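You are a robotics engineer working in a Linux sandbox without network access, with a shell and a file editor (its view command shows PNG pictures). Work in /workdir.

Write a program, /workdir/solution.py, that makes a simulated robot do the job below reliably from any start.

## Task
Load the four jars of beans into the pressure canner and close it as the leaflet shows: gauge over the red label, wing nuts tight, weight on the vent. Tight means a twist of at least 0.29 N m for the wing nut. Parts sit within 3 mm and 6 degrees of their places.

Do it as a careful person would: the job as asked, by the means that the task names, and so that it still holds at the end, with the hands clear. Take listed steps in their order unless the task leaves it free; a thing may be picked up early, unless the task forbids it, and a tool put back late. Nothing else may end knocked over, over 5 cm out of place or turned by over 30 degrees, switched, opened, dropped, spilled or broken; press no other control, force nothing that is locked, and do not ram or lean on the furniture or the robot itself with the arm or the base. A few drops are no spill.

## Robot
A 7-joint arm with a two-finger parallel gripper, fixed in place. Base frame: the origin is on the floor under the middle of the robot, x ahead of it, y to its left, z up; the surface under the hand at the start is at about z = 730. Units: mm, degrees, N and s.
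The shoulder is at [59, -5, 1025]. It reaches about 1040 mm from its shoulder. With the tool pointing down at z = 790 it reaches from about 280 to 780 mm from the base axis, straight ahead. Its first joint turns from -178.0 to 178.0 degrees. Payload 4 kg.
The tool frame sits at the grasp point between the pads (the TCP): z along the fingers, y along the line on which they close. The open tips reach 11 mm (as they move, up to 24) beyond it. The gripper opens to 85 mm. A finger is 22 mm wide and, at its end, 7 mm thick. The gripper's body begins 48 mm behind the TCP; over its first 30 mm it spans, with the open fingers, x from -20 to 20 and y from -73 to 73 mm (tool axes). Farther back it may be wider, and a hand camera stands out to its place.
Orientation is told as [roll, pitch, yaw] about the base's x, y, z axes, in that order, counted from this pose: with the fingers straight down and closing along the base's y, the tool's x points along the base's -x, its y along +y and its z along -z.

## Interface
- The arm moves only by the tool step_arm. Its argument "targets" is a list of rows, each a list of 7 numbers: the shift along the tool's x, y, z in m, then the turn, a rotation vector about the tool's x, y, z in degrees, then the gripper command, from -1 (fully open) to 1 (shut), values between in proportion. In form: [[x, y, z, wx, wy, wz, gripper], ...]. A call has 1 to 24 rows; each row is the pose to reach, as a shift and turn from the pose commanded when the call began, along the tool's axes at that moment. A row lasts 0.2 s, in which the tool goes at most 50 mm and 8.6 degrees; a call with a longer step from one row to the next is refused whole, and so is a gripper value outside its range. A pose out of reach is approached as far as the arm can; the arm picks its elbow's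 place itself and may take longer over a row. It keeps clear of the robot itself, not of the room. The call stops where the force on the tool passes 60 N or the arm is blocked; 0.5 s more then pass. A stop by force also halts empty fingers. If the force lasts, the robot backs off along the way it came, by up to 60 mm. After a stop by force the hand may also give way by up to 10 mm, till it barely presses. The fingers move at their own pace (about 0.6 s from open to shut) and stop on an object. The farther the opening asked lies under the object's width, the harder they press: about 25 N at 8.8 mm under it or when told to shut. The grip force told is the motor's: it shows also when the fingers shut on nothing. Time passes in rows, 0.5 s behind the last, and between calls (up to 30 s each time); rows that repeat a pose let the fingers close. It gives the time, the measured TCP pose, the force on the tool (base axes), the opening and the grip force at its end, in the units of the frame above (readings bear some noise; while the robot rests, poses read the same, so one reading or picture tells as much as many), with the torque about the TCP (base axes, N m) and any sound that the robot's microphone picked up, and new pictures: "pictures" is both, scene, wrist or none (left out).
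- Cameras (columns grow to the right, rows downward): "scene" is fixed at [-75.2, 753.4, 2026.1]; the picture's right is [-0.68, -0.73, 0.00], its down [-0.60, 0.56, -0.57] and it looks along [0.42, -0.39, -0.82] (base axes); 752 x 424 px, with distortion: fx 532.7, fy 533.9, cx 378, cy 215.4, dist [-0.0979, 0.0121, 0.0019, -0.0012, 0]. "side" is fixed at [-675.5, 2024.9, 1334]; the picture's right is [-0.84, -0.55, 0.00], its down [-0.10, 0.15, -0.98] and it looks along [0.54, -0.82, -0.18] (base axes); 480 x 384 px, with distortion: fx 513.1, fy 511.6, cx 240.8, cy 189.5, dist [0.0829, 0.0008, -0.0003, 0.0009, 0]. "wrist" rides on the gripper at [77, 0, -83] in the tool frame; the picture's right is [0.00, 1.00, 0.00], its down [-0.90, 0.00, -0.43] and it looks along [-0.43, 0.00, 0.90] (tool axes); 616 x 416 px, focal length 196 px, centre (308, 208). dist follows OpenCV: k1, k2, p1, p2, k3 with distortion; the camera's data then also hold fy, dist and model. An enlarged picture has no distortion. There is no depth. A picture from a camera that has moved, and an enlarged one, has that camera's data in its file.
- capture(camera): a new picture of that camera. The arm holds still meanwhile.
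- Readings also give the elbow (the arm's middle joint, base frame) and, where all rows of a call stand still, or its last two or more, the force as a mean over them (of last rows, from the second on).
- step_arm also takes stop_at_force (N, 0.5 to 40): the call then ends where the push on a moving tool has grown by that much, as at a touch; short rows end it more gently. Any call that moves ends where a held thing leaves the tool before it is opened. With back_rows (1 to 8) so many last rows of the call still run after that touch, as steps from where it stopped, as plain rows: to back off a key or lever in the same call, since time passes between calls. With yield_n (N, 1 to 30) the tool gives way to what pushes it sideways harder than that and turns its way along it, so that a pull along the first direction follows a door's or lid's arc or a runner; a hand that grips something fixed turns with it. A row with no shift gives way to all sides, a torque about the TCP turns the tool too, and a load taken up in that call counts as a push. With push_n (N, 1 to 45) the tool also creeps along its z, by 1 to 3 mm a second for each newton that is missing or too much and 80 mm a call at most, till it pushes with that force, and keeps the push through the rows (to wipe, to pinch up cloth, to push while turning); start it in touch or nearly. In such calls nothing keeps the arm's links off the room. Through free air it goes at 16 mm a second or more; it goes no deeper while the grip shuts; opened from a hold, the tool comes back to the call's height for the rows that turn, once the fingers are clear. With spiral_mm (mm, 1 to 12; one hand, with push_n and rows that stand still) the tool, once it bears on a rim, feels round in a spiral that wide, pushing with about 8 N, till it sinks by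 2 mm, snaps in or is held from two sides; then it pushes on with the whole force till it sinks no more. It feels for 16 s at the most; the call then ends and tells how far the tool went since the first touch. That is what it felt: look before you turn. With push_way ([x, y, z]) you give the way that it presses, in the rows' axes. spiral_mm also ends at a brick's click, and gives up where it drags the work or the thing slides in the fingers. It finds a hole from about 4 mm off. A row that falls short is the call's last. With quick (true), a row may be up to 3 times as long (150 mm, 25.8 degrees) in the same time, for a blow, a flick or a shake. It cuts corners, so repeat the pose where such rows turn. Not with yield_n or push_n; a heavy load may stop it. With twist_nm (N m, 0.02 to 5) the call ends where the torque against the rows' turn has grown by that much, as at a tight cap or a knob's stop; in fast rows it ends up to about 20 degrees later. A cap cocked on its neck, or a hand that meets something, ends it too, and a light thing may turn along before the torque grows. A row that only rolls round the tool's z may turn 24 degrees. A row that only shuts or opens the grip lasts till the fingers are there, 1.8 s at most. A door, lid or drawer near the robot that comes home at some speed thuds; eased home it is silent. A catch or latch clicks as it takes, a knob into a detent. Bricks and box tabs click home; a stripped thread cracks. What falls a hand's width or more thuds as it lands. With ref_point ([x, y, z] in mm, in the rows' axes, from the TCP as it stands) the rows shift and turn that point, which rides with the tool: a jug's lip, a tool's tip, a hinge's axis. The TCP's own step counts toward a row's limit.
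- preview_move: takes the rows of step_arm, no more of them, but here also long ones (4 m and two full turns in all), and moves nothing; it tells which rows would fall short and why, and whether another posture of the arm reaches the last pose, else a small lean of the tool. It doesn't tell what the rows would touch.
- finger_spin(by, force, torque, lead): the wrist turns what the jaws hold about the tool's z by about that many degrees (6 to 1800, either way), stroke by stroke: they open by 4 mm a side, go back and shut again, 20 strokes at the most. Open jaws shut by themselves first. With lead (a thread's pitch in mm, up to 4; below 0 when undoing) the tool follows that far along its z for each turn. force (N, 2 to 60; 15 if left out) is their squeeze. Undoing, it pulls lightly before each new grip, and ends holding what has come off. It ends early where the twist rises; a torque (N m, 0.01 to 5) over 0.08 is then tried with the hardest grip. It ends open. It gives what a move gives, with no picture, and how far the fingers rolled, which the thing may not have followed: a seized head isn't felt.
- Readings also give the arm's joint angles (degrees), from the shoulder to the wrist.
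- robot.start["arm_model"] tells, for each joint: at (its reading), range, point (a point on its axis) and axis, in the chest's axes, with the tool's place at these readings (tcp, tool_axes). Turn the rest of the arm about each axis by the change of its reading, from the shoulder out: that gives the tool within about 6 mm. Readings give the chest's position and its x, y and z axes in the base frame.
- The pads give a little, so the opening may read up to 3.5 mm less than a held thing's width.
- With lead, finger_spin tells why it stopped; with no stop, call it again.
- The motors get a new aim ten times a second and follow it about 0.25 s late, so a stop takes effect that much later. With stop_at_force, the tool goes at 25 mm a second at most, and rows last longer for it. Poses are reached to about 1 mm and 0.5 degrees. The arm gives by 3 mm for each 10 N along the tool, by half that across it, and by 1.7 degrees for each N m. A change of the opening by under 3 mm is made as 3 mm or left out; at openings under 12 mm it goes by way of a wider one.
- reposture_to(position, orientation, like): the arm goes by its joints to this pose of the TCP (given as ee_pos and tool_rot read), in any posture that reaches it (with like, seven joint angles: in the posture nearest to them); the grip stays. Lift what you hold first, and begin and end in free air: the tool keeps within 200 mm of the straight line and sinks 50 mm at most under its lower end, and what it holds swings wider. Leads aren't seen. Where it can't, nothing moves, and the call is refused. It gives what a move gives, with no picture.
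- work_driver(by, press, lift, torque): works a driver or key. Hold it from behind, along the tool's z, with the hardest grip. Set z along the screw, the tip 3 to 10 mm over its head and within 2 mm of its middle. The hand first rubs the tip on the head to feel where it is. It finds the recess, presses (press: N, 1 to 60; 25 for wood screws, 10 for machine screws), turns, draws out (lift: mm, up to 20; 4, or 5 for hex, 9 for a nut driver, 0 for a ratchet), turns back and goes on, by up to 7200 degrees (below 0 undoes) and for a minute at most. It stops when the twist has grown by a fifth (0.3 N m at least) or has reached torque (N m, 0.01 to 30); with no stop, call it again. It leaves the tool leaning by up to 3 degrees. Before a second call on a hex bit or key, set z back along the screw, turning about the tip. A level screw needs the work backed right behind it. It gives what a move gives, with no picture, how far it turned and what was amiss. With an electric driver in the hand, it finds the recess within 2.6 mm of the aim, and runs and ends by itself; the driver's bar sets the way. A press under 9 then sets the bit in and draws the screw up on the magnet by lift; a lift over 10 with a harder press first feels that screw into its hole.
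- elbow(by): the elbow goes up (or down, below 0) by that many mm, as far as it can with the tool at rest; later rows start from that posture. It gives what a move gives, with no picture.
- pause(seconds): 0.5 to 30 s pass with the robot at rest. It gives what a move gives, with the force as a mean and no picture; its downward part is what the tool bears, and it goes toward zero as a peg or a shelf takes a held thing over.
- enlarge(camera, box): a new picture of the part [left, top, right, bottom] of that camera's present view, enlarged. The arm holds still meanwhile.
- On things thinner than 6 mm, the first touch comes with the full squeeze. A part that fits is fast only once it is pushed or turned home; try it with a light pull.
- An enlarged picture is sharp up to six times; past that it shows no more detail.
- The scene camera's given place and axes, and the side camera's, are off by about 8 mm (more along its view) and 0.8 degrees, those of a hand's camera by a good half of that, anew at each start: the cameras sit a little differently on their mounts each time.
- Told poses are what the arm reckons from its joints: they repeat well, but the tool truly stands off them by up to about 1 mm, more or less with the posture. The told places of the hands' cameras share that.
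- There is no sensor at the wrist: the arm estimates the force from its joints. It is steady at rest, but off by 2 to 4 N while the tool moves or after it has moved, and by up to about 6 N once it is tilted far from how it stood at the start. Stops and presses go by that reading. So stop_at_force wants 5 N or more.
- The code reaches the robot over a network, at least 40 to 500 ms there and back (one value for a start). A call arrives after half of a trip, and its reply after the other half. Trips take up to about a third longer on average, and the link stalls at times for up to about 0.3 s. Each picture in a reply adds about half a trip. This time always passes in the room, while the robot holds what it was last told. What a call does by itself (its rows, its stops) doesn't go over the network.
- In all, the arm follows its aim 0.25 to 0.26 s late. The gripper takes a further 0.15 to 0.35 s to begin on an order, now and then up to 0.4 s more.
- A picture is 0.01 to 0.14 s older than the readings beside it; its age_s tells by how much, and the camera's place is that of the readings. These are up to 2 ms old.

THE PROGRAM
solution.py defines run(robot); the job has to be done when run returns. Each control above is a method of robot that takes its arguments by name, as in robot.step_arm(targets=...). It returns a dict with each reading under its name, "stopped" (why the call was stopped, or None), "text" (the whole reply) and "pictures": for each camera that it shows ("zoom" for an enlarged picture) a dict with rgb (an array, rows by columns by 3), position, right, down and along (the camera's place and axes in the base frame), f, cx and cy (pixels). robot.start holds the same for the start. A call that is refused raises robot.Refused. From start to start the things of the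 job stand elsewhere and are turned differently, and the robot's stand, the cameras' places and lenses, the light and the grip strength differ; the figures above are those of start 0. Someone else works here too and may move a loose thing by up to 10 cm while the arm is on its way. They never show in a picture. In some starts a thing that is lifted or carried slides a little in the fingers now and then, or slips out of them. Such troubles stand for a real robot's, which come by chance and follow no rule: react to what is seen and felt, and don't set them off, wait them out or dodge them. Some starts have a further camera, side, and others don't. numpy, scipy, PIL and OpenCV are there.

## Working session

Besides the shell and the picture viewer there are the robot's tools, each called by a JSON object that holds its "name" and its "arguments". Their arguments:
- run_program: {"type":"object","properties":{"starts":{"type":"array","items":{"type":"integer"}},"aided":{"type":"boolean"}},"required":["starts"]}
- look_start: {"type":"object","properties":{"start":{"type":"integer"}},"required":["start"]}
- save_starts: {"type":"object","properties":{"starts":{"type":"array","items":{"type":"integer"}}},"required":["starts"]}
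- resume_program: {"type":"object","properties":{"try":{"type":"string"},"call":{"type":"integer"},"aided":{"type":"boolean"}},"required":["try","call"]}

Start 0 reads:
clock: 0.0
ee_pos: [482.0, -251.4, 1059.1]
tool_rot: [0.0, 0.0, 0.0]
ft_force: [0.0, 0.0, 0.0]
ft_torque: [0.0, 0.0, 0.0]
width: 85.2
finger_force: 0.0
joint angles: [-11.8, 26.6, 32.0, 72.5, -13.9, 84.6, -137.6]
elbow: [246.0, -46.0, 1399.0]
chest position: [0.1, -0.1, 1024.7]
chest axes: [[1.0, 0.0, 0.0], [0.0, 1.0, 0.0], [0.0, 0.0, 1.0]]
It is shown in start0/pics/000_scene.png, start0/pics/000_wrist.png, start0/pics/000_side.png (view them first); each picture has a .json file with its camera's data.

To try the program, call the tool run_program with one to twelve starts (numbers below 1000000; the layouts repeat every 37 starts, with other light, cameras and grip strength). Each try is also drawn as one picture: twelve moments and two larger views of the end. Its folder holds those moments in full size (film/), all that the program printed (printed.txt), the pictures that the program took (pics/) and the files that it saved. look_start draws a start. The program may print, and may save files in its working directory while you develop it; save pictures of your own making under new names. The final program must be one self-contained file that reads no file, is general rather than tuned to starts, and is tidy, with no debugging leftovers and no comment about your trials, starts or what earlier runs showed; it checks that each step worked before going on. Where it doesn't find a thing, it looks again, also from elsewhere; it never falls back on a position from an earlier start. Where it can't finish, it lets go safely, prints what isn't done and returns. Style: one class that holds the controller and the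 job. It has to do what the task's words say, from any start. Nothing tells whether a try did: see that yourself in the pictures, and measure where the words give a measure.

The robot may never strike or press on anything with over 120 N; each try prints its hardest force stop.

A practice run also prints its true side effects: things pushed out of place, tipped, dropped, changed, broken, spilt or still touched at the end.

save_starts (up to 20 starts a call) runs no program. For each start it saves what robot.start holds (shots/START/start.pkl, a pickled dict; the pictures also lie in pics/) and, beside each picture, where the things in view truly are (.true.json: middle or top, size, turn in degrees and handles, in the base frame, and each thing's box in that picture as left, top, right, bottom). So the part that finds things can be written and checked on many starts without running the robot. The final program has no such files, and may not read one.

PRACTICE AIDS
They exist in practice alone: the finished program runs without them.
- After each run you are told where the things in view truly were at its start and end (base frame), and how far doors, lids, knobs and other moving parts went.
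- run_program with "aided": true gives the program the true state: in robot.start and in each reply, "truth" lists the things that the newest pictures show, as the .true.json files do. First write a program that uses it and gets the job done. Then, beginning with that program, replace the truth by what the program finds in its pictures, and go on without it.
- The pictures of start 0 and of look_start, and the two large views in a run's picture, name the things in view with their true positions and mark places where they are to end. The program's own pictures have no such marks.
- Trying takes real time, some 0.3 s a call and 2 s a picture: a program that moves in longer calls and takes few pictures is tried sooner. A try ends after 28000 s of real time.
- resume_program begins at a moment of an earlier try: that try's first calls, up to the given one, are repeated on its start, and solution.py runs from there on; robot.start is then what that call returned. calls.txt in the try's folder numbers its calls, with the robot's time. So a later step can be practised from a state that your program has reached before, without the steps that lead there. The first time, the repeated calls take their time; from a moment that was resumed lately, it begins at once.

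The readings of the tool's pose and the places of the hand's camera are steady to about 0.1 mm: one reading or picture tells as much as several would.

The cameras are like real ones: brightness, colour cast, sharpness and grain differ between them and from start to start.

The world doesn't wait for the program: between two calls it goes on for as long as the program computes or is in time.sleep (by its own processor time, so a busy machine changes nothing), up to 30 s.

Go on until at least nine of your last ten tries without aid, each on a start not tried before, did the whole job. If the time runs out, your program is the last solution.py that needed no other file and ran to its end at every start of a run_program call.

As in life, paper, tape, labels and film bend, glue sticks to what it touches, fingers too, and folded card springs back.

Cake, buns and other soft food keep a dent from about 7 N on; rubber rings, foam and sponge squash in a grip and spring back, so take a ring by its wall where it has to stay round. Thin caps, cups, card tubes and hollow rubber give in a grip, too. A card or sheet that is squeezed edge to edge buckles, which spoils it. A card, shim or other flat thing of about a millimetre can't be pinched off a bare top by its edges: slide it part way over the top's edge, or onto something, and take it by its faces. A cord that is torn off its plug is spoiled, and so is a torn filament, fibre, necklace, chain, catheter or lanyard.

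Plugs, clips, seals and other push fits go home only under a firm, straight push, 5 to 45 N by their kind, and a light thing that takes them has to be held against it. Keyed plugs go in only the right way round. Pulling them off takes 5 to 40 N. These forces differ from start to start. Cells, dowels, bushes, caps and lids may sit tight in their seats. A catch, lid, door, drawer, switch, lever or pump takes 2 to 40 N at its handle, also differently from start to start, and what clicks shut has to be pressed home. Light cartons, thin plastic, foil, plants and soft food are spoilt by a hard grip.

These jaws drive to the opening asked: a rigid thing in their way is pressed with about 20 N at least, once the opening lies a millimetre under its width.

```bash
cd /workdir; ls -laR . | head -50; cat start0/pics/*.json; nproc; free -g; python3 -c "import cv2, scipy, numpy; print(cv2.__version__, scipy.__version__, numpy.__version__)"
```

```text
.:
total 16
drwxr-xr-x  4 agent agent 4096 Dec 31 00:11 .
drwxr-xr-x 22 root  root  4096 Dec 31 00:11 ..
drwxr-xr-x  2 agent agent 4096 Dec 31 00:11 pics
drwxr-xr-x  3 agent agent 4096 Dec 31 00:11 start0

./pics:
total 8
drwxr-xr-x 2 agent agent 4096 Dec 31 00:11 .
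drwxr-xr-x 4 agent agent 4096 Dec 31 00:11 ..

./start0:
total 12
drwxr-xr-x 3 agent agent 4096 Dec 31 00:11 .
drwxr-xr-x 4 agent agent 4096 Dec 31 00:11 ..
drwxr-xr-x 2 agent agent 4096 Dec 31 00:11 pics

./start0/pics:
total 1164
drwxr-xr-x 2 agent agent   4096 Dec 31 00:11 .
drwxr-xr-x 3 agent agent   4096 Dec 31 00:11 ..
-rw-r--r-- 1 agent agent    274 Jan  1  1970 000_scene.json
-rw-r--r-- 1 agent agent 535582 Jan  1  1970 000_scene.png
-rw-r--r-- 1 agent agent    274 Jan  1  1970 000_side.json
-rw-r--r-- 1 agent agent 231177 Jan  1  1970 000_side.png
-rw-r--r-- 1 agent agent    195 Jan  1  1970 000_wrist.json
-rw-r--r-- 1 agent agent 398703 Jan  1  1970 000_wrist.png
{"position": [-75.2, 753.4, 2026.1], "right": [-0.6821, -0.7313, 0.0], "down": [-0.6019, 0.5614, -0.568], "along": [0.4154, -0.3874, -0.823], "f": 532.7, "cx": 378.0, "cy": 215.4, "fy": 533.9, "dist": [-0.0979, 0.0121, 0.0019, -0.0012, 0], "model": "radial", "age_s": 0.021}{"position": [-675.5, 2024.9, 1334.0], "right": [-0.8356, -0.5494, 0.0], "down": [-0.1009, 0.1534, -0.983], "along": [0.54, -0.8214, -0.1836], "f": 513.1, "cx": 240.8, "cy": 189.5, "fy": 511.6, "dist": [0.0829, 0.0008, -0.0003, 0.0009, 0], "model": "radial", "age_s": 0.022}{"position": [405.7, -250.9, 1141.2], "right": [-0.0001, 1.0, 0.0009], "down": [0.9024, -0.0002, 0.4309], "along": [0.4309, 0.0008, -0.9024], "f": 196.4, "cx": 308.0, "cy": 208.0, "age_s": 0.043}2
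               total        used        free      shared  buff/cache   available
Mem:               3           0           3           0           0           3
Swap:              0           0           0
4.12.0 1.16.1 2.3.5
```

View /workdir/start0/pics/000_scene.png

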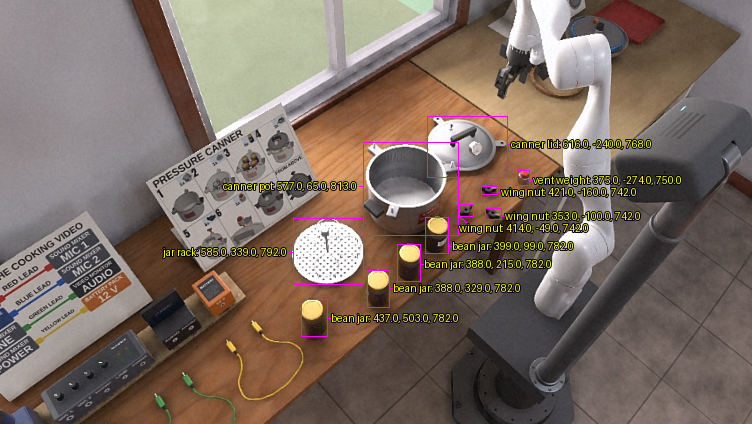

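View /workdir/start0/pics/000_wrist.png

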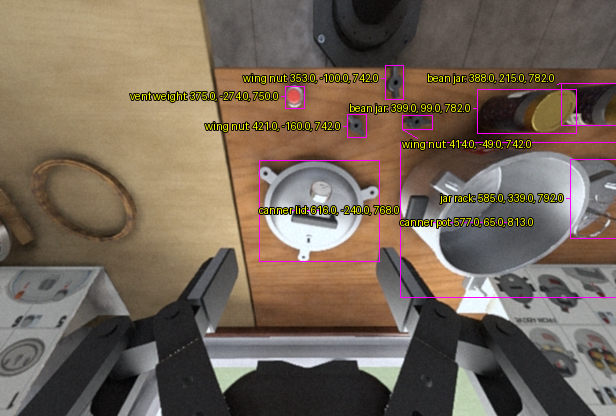

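View /workdir/start0/pics/000_side.png

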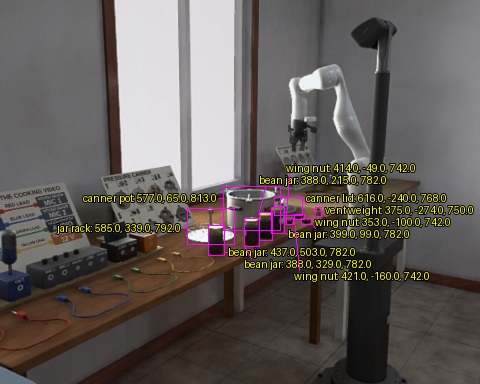

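{"name": "save_starts", "arguments": {"starts": [0,1,2,3,4,5,6,7,8,9,10,11,12,13,14,15,16,17,18,19]}}

```text
shots/0: start.pkl, pics/000_scene.true.json, pics/000_wrist.true.json, pics/000_side.true.json
shots/1: start.pkl, pics/000_scene.true.json, pics/000_wrist.true.json, pics/000_side.true.json
shots/2: start.pkl, pics/000_scene.true.json, pics/000_wrist.true.json, pics/000_side.true.json
shots/3: start.pkl, pics/000_scene.true.json, pics/000_wrist.true.json, pics/000_side.true.json
shots/4: start.pkl, pics/000_scene.true.json, pics/000_wrist.true.json, pics/000_side.true.json
shots/5: start.pkl, pics/000_scene.true.json, pics/000_wrist.true.json, pics/000_side.true.json
shots/6: start.pkl, pics/000_scene.true.json, pics/000_wrist.true.json, pics/000_side.true.json
shots/7: start.pkl, pics/000_scene.true.json, pics/000_wrist.true.json, pics/000_side.true.json
shots/8: start.pkl, pics/000_scene.true.json, pics/000_wrist.true.json, pics/000_side.true.json
shots/9: start.pkl, pics/000_scene.true.json, pics/000_wrist.true.json, pics/000_side.true.json
shots/10: start.pkl, pics/000_scene.true.json, pics/000_wrist.true.json, pics/000_side.true.json
shots/11: start.pkl, pics/000_scene.true.json, pics/000_wrist.true.json, pics/000_side.true.json
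shots/12: start.pkl, pics/000_scene.true.json, pics/000_wrist.true.json, pics/000_side.true.json
shots/13: start.pkl, pics/000_scene.true.json, pics/000_wrist.true.json, pics/000_side.true.json
shots/14: start.pkl, pics/000_scene.true.json, pics/000_wrist.true.json, pics/000_side.true.json
shots/15: start.pkl, pics/000_scene.true.json, pics/000_wrist.true.json, pics/000_side.true.json
shots/16: start.pkl, pics/000_scene.true.json, pics/000_wrist.true.json, pics/000_side.true.json
shots/17: start.pkl, pics/000_scene.true.json, pics/000_wrist.true.json, pics/000_side.true.json
shots/18: start.pkl, pics/000_scene.true.json, pics/000_wrist.true.json, pics/000_side.true.json
shots/19: start.pkl, pics/000_scene.true.json, pics/000_wrist.true.json, pics/000_side.true.json
```

```bash
cd /workdir; cat > solution.py <<'E'
def run(robot):
    s = robot.start
    for k,v in s.items():
        if k!='pictures': print(k, v)
    r = robot.enlarge(camera='scene', box=[140,95,330,275])
    print(r['text'])
    r = robot.enlarge(camera='scene', box=[145,150,240,270])
    r = robot.enlarge(camera='scene', box=[215,105,320,225])
    r = robot.enlarge(camera='scene', box=[350,130,470,240])
    r = robot.enlarge(camera='scene', box=[420,105,540,225])
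    r = robot.enlarge(camera='scene', box=[280,205,400,325])
    r = robot.enlarge(camera='wrist', box=[250,150,390,270])
    r = robot.enlarge(camera='wrist', box=[270,50,450,150])
    print(r['text'])
    print({k:v for k,v in r['pictures']['zoom'].items() if k!='rgb'}, r['pictures']['zoom']['rgb'].shape)
E
```

```text
(no output)
```

{"name": "run_program", "arguments": {"starts": [0], "aided": true}}

```text
start 0: the program ran to its end; ended at 2 s after 8 calls; force stops 0; side effects: none; picture: runs/002_start0/film.png
truly, at the start (base frame, mm): canner pot middle [577.0, 65.0, 813.0], turned -90.0 degrees; jar rack middle [585.0, 339.0, 792.0], turned -86.0 degrees; bean jar middle [437.0, 503.0, 782.0], turned 96.0 degrees; bean jar middle [399.0, 99.0, 782.0], turned -88.0 degrees; bean jar middle [388.0, 329.0, 782.0], turned 128.0 degrees; bean jar middle [388.0, 215.0, 782.0], turned 66.0 degrees; canner lid middle [616.0, -240.0, 768.0], turned -101.0 degrees; vent weight middle [375.0, -274.0, 750.0], turned -52.0 degrees; wing nut middle [414.0, -49.0, 742.0], turned 86.0 degrees; wing nut middle [353.0, -100.0, 742.0], turned -166.0 degrees; wing nut middle [421.0, -160.0, 742.0], turned 42.0 degrees
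truly, at the end (base frame, mm): canner pot middle [577.0, 65.0, 813.0], turned -90.0 degrees; jar rack middle [585.0, 339.0, 792.0], turned -86.0 degrees; bean jar middle [437.0, 503.0, 782.0], turned 96.0 degrees; bean jar middle [399.0, 99.0, 782.0], turned -88.0 degrees; bean jar middle [388.0, 329.0, 782.0], turned 128.0 degrees; bean jar middle [388.0, 215.0, 782.0], turned 66.0 degrees; canner lid middle [616.0, -240.0, 768.0], turned -101.0 degrees; vent weight middle [375.0, -274.0, 750.0], turned -52.0 degrees; wing nut middle [414.0, -49.0, 742.0], turned 86.0 degrees; wing nut middle [353.0, -100.0, 742.0], turned -166.0 degrees; wing nut middle [421.0, -160.0, 742.0], turned 42.0 degrees
[730.0, 897.0]}, {'name': 'jar rack', 'centre': [585.0, 339.0, 792.0], 'size': [200.0, 200.0, 124.0], 'yaw': -86.0, 'tilt': 0, 'foot_top_z': [730.0, 854.0]}, {'name': 'bean jar', 'centre': [437.0, 503.0, 782.0], 'size': [58.0, 58.0, 104.0], 'yaw': 96.0, 'tilt': 0, 'foot_top_z': [730.0, 834.0]}, {'name': 'bean jar', 'centre': [399.0, 99.0, 782.0], 'size': [58.0, 58.0, 104.0], 'yaw': -88.0, 'tilt': 0, 'foot_top_z': [730.0, 834.0]}, {'name': 'bean jar', 'centre': [388.0, 329.0, 782.0], 'size': [58.0, 58.0, 104.0], 'yaw': 128.0, 'tilt': 0, 'foot_top_z': [730.0, 834.0]}, {'name': 'bean jar', 'centre': [388.0, 215.0, 782.0], 'size': [58.0, 58.0, 104.0], 'yaw': 66.0, 'tilt': 0, 'foot_top_z': [730.0, 834.0]}, {'name': 'canner lid', 'centre': [616.0, -240.0, 768.0], 'size': [257.0, 259.0, 77.0], 'yaw': -101.0, 'tilt': 0, 'foot_top_z': [730.0, 807.0]}, {'name': 'vent weight', 'centre': [375.0, -274.0, 750.0], 'size': [32.0, 32.0, 40.0], 'yaw': -52.0, 'tilt': 0, 'foot_top_z': [730.0, 770.0]}, {'name': 'wing nut', 'centre': [414.0, -49.0, 742.0], 'size': [48.0, 24.0, 24.0], 'yaw': 86.0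, 'tilt': 0, 'foot_top_z': [730.0, 754.0]}, {'name': 'wing nut', 'centre': [353.0, -100.0, 742.0], 'size': [48.0, 24.0, 24.0], 'yaw': -166.0, 'tilt': 0, 'foot_top_z': [730.0, 754.0]}, {'name': 'wing nut', 'centre': [421.0, -160.0, 742.0], 'size': [48.0, 24.0, 24.0], 'yaw': 42.0, 'tilt': 0, 'foot_top_z': [730.0, 754.0]}]
arm_model {'at': [-11.84, 26.61, 32.04, 72.51, -13.86, 84.62, -137.58], 'range': [[-175.0, 175.0], [-126.0, 126.0], [-175.0, 175.0], [2.0, 145.0], [-175.0, 175.0], [-117.0, 117.0], [-175.0, 175.0]], 'point': [[60.0, 0.0, -128.4], [58.9, -5.3, 0.0], [149.8, -30.8, 188.1], [246.1, -45.5, 374.7], [403.5, -180.7, 353.7], [481.5, -251.7, 343.8], [481.7, -251.5, 176.3]], 'axis': [[0.0, 0.0, 1.0], [0.2052, 0.9787, 0.0], [-0.4384, 0.0919, -0.894], [0.6382, 0.7323, -0.2377], [-0.7354, 0.6712, 0.0935], [0.6742, 0.7385, 0.0008], [-0.0008, -0.0004, 1.0]], 'slides': [False, False, False, False, False, False, False], 'tcp': [481.8, -251.5, 34.3], 'tool_axes': [[-1.0, -0.0004, -0.0008], [-0.0004, 1.0, 0.0004], [0.0008, 0.0004, -1.0]]}
2.29 times; it has an f, cx and cy of its own
3.42 times; it has an f, cx and cy of its own
{'position': array([ 405.7, -251. , 1141.3]), 'right': array([-1.e-04,  1.e+00,  8.e-04]), 'down': array([ 9.024e-01, -2.000e-04,  4.309e-01]), 'along': array([ 4.309e-01,  7.000e-04, -9.024e-01]), 'f': 672.3, 'cx': 130.0, 'cy': 577.6, 'age_s': 0.046} (416, 616, 3)
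```

```bash
cd /workdir; ls -R runs/002_start0 | head -60; cat runs/002_start0/printed.txt | cut -c1-2500; cat runs/002_start0/calls.txt; cat shots/0/pics/000_scene.true.json; ls shots/*/pics | head -30
```

```text
runs/002_start0:
calls.txt
film
film.png
pics
printed.txt
solution.py

runs/002_start0/film:
00_0s.png
01_0s.png
02_0s.png
03_0s.png
04_0s.png
05_0s.png
06_2s.png
07_2s.png
08_2s.png
09_2s.png
10_2s.png
11_2s.png

runs/002_start0/pics:
000_scene.json
000_scene.png
000_side.json
000_side.png
000_wrist.json
000_wrist.png
001_zoom.json
001_zoom.png
002_zoom.json
002_zoom.png
003_zoom.json
003_zoom.png
004_zoom.json
004_zoom.png
005_zoom.json
005_zoom.png
006_zoom.json
006_zoom.png
007_zoom.json
007_zoom.png
008_zoom.json
008_zoom.png
stopped None
text clock: 0.0
ee_pos: [482.0, -251.4, 1059.1]
tool_rot: [0.0, 0.0, 0.0]
ft_force: [0.0, 0.0, 0.0]
ft_torque: [0.0, 0.0, 0.0]
width: 85.2
finger_force: 0.0
joint angles: [-11.8, 26.6, 32.0, 72.5, -13.9, 84.6, -137.6]
elbow: [246.0, -46.0, 1399.0]
chest position: [0.1, -0.1, 1024.7]
chest axes: [[1.0, 0.0, 0.0], [0.0, 1.0, 0.0], [0.0, 0.0, 1.0]]
clock 0.0
ee_pos [482.0, -251.4, 1059.1]
tool_rot [0.0, 0.0, 0.0]
ft_force [0.0, 0.0, 0.0]
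ft_torque [0.0, 0.0, 0.0]
width 85.2
finger_force 0.0
joint angles [-11.8, 26.6, 32.0, 72.5, -13.9, 84.6, -137.6]
elbow [246.0, -46.0, 1399.0]
chest position [0.1, -0.1, 1024.7]
chest axes [[1.0, 0.0, 0.0], [0.0, 1.0, 0.0], [0.0, 0.0, 1.0]]
truth [{'name': 'canner pot', 'centre': [577.0, 65.0, 813.0], 'size': [276.0, 258.0, 167.0], 'yaw': -90.0, 'tilt': 0, 'foot_top_z': [730.0, 897.0]}, {'name': 'jar rack', 'centre': [585.0, 339.0, 792.0], 'size': [200.0, 200.0, 124.0], 'yaw': -86.0, 'tilt': 0, 'foot_top_z': [730.0, 854.0]}, {'name': 'bean jar', 'centre': [437.0, 503.0, 782.0], 'size': [58.0, 58.0, 104.0], 'yaw': 96.0, 'tilt': 0, 'foot_top_z': [730.0, 834.0]}, {'name': 'bean jar', 'centre': [399.0, 99.0, 782.0], 'size': [58.0, 58.0, 104.0], 'yaw': -88.0, 'tilt': 0, 'foot_top_z': [730.0, 834.0]}, {'name': 'bean jar', 'centre': [388.0, 329.0, 782.0], 'size': [58.0, 58.0, 104.0], 'yaw': 128.0, 'tilt': 0, 'foot_top_z': [730.0, 834.0]}, {'name': 'bean jar', 'centre': [388.0, 215.0, 782.0], 'size': [58.0, 58.0, 104.0], 'yaw': 66.0, 'tilt': 0, 'foot_top_z': [730.0, 834.0]}, {'name': 'canner lid', 'centre': [616.0, -240.0, 768.0], 'size': [257.0, 259.0, 77.0], 'yaw': -101.0, 'tilt': 0, 'foot_top_z': [730.0, 807.0]}, {'name': 'vent weight', 'centre': [375.0, -274.0, 750.0], 'size': [32.0, 32.0, 40.0], 'yaw': -52.0, 'tilt': 0, 'foot_top_z': [730.0, 770.0]}, {'name': 'wing nut', 'centre': [414.0, -49.0, 742.0], 'size': [48.0, 24.0, 24.0], 'yaw': 86.0, 'tilt': 0, 'foot_top_z': [730.0, 754.0]}, {'name': 'wing nut', 'centre': [353.0, -100.0, 742.0], 'size': [48.0, 24.0, 24.0], 'yaw': -166.0, 'tilt': 0, 'foot_top_z': [730.0, 754.0]}, {'name': 'wing nut', 'centre': [421.0, -160.0, 742.0], 'size': [48.0, 24.0, 24.0], 'yaw': 42.0, 'tilt': 0, 'foot_top_z': [730.0, 754.0]}]
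arm_model {'at': [-11.84, 26.61, 32.04, 72.51, -13.86, 84.62, -137.58], 'range': [[-175.0, 175.0], [-126.0, 126.0], [-175.0, 175.0], [2.0, 145.0], [-175.0, 175.0], [-117.0, 117.0], [-175.0, 175.0]], 'point': [[60.0, 0.0, -128.4], [58.9, -5.3, 0.0], [149.8, -30.8, 188.1], [246.1, -45.5, 374.7], [403.5, -180.7, 353.7], [481.5, -251.7, 343.8], [481.7, -251.5, 176.3]], 'axis': [[0.0, 0.0, 1.0], [0.2052, 0.9787, 0.0], [-0.4384, 0.0919, -0.894], [0.6382, 0.7323, -0.2377], [-0.7354, 0.6712, 0.0935], [0.6742, 0.7385, 0.0008], [-0.0008, -0.0004, 1.0]], 'slides': [False, False, False, False, False, False, False], 'tcp': [481.8, -251.5, 34.3], 'tool_axes': [[-1.0, -0.0004, -0.0008], [-0.0004, 1.0, 0.0004], [0.0008, 0.0004, -1.0]]}
2.29 times; it has an f, cx and cy of its own
3.42 times; it has an f, cx and cy of its own
{'position': array([ 405.7, -251. , 1141.3]), 'right': array([-1.e-04,  1.e+00,  8.e-04]), 'down': array([ 9.024e-01, -2.000e-04,  4.309e-01]), 'along': array([ 4.309e-01,  7.000e-04, -9.024e-01]), 'f': 672.3, 'cx': 130.0, 'cy': 577.6, 'age_s': 0.046} (416, 616, 3)
1 0.1 s enlarge
2 0.4 s enlarge
3 0.6 s enlarge
4 0.9 s enlarge
5 1.1 s enlarge
6 1.4 s enlarge
7 1.7 s enlarge
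8 2.0 s enlarge
{"time_s": 0.0, "things": [{"name": "canner pot", "centre": [577.0, 65.0, 813.0], "size": [276.0, 258.0, 167.0], "yaw": -90.0, "tilt": 0, "foot_top_z": [730.0, 897.0], "box": [363, 142, 458, 235]}, {"name": "jar rack", "centre": [585.0, 339.0, 792.0], "size": [200.0, 200.0, 124.0], "yaw": -86.0, "tilt": 0, "foot_top_z": [730.0, 854.0], "box": [293, 218, 363, 284]}, {"name": "bean jar", "centre": [437.0, 503.0, 782.0], "size": [58.0, 58.0, 104.0], "yaw": 96.0, "tilt": 0, "foot_top_z": [730.0, 834.0], "box": [301, 299, 327, 336]}, {"name": "bean jar", "centre": [399.0, 99.0, 782.0], "size": [58.0, 58.0, 104.0], "yaw": -88.0, "tilt": 0, "foot_top_z": [730.0, 834.0], "box": [425, 217, 448, 253]}, {"name": "bean jar", "centre": [388.0, 329.0, 782.0], "size": [58.0, 58.0, 104.0], "yaw": 128.0, "tilt": 0, "foot_top_z": [730.0, 834.0], "box": [367, 270, 389, 307]}, {"name": "bean jar", "centre": [388.0, 215.0, 782.0], "size": [58.0, 58.0, 104.0], "yaw": 66.0, "tilt": 0, "foot_top_z": [730.0, 834.0], "box": [397, 244, 420, 281]}, {"name": "canner lid", "centre": [616.0, -240.0, 768.0], "size": [257.0, 259.0, 77.0], "yaw": -101.0, "tilt": 0, "foot_top_z": [730.0, 807.0], "box": [427, 116, 507, 177]}, {"name": "vent weight", "centre": [375.0, -274.0, 750.0], "size": [32.0, 32.0, 40.0], "yaw": -52.0, "tilt": 0, "foot_top_z": [730.0, 770.0], "box": [517, 170, 529, 185]}, {"name": "wing nut", "centre": [414.0, -49.0, 742.0], "size": [48.0, 24.0, 24.0], "yaw": 86.0, "tilt": 0, "foot_top_z": [730.0, 754.0], "box": [459, 204, 473, 216]}, {"name": "wing nut", "centre": [353.0, -100.0, 742.0], "size": [48.0, 24.0, 24.0], "yaw": -166.0, "tilt": 0, "foot_top_z": [730.0, 754.0], "box": [485, 208, 501, 219]}, {"name": "wing nut", "centre": [421.0, -160.0, 742.0], "size": [48.0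, 24.0, 24.0], "yaw": 42.0, "tilt": 0, "foot_top_z": [730.0, 754.0], "box": [481, 186, 497, 194]}]}shots/0/pics:
000_scene.json
000_scene.png
000_scene.true.json
000_side.json
000_side.png
000_side.true.json
000_wrist.json
000_wrist.png
000_wrist.true.json

shots/1/pics:
000_scene.json
000_scene.png
000_scene.true.json
000_side.json
000_side.png
000_side.true.json
000_wrist.json
000_wrist.png
000_wrist.true.json

shots/10/pics:
000_scene.json
000_scene.png
000_scene.true.json
000_side.json
000_side.png
000_side.true.json
000_wrist.json
```

View /workdir/runs/002_start0/film.png

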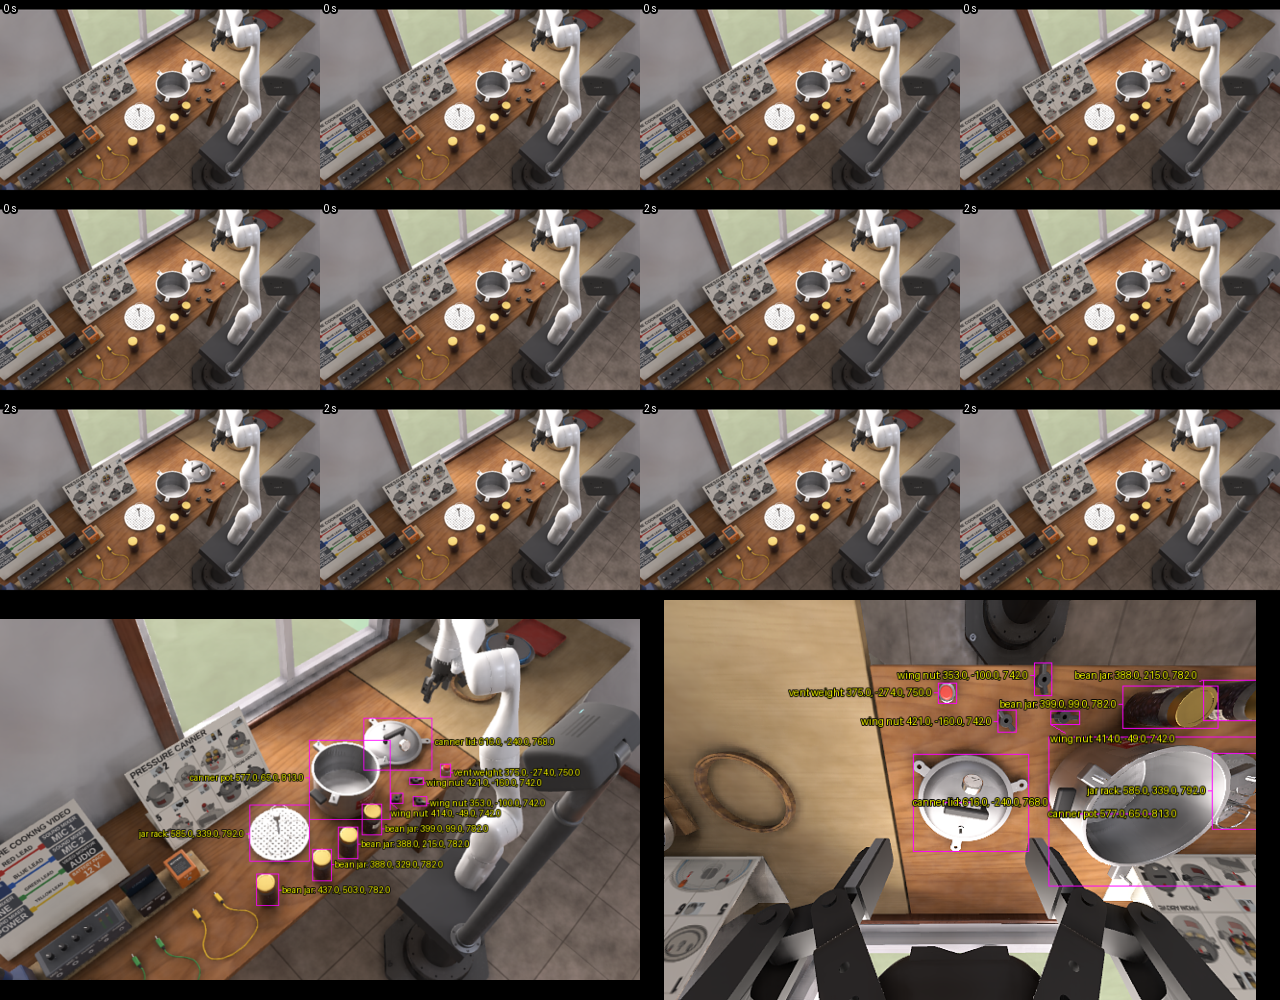

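View /workdir/runs/002_start0/pics/001_zoom.png

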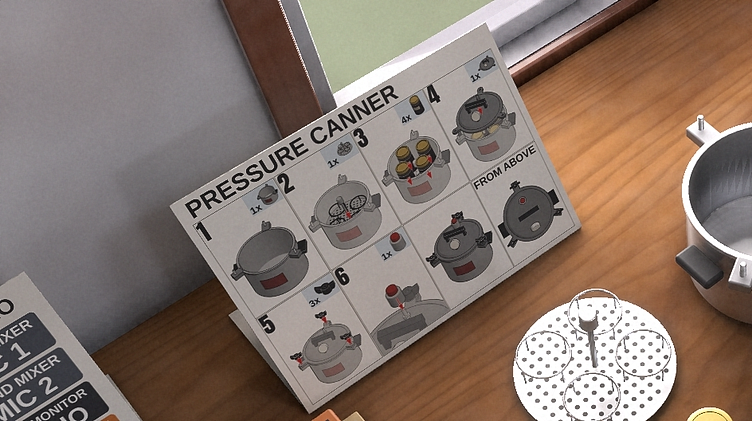

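```bash
cd /workdir; mkdir -p tmp; cat > mont.py <<'E'
import sys, cv2, numpy as np
def mont(files, out, cols=2, h=None):
    ims=[cv2.imread(f) if isinstance(f,str) else f for f in files]
    if h: ims=[cv2.resize(i,(int(i.shape[1]*h/i.shape[0]),h),interpolation=cv2.INTER_AREA if h<i.shape[0] else cv2.INTER_CUBIC) for i in ims]
    H=max(i.shape[0] for i in ims); W=max(i.shape[1] for i in ims)
    rows=(len(ims)+cols-1)//cols
    M=np.zeros((rows*H,cols*W,3),np.uint8)
    for k,i in enumerate(ims):
        M[k//cols*H:k//cols*H+i.shape[0],k%cols*W:k%cols*W+i.shape[1]]=i
    cv2.imwrite(out,M)
if __name__=='__main__':
    mont(sys.argv[4:],sys.argv[1],int(sys.argv[2]),int(sys.argv[3]))
E
python3 mont.py tmp/a.png 2 0 runs/002_start0/pics/00[2-3]_zoom.png;python3 mont.py tmp/b.png 2 0 runs/002_start0/pics/00[4-8]_zoom.png; python3 mont.py tmp/c.png 3 340 shots/{1,2,3,4,5,6,7,8,9,10,11,12}/pics/000_scene.png
```

```text
(no output)
```

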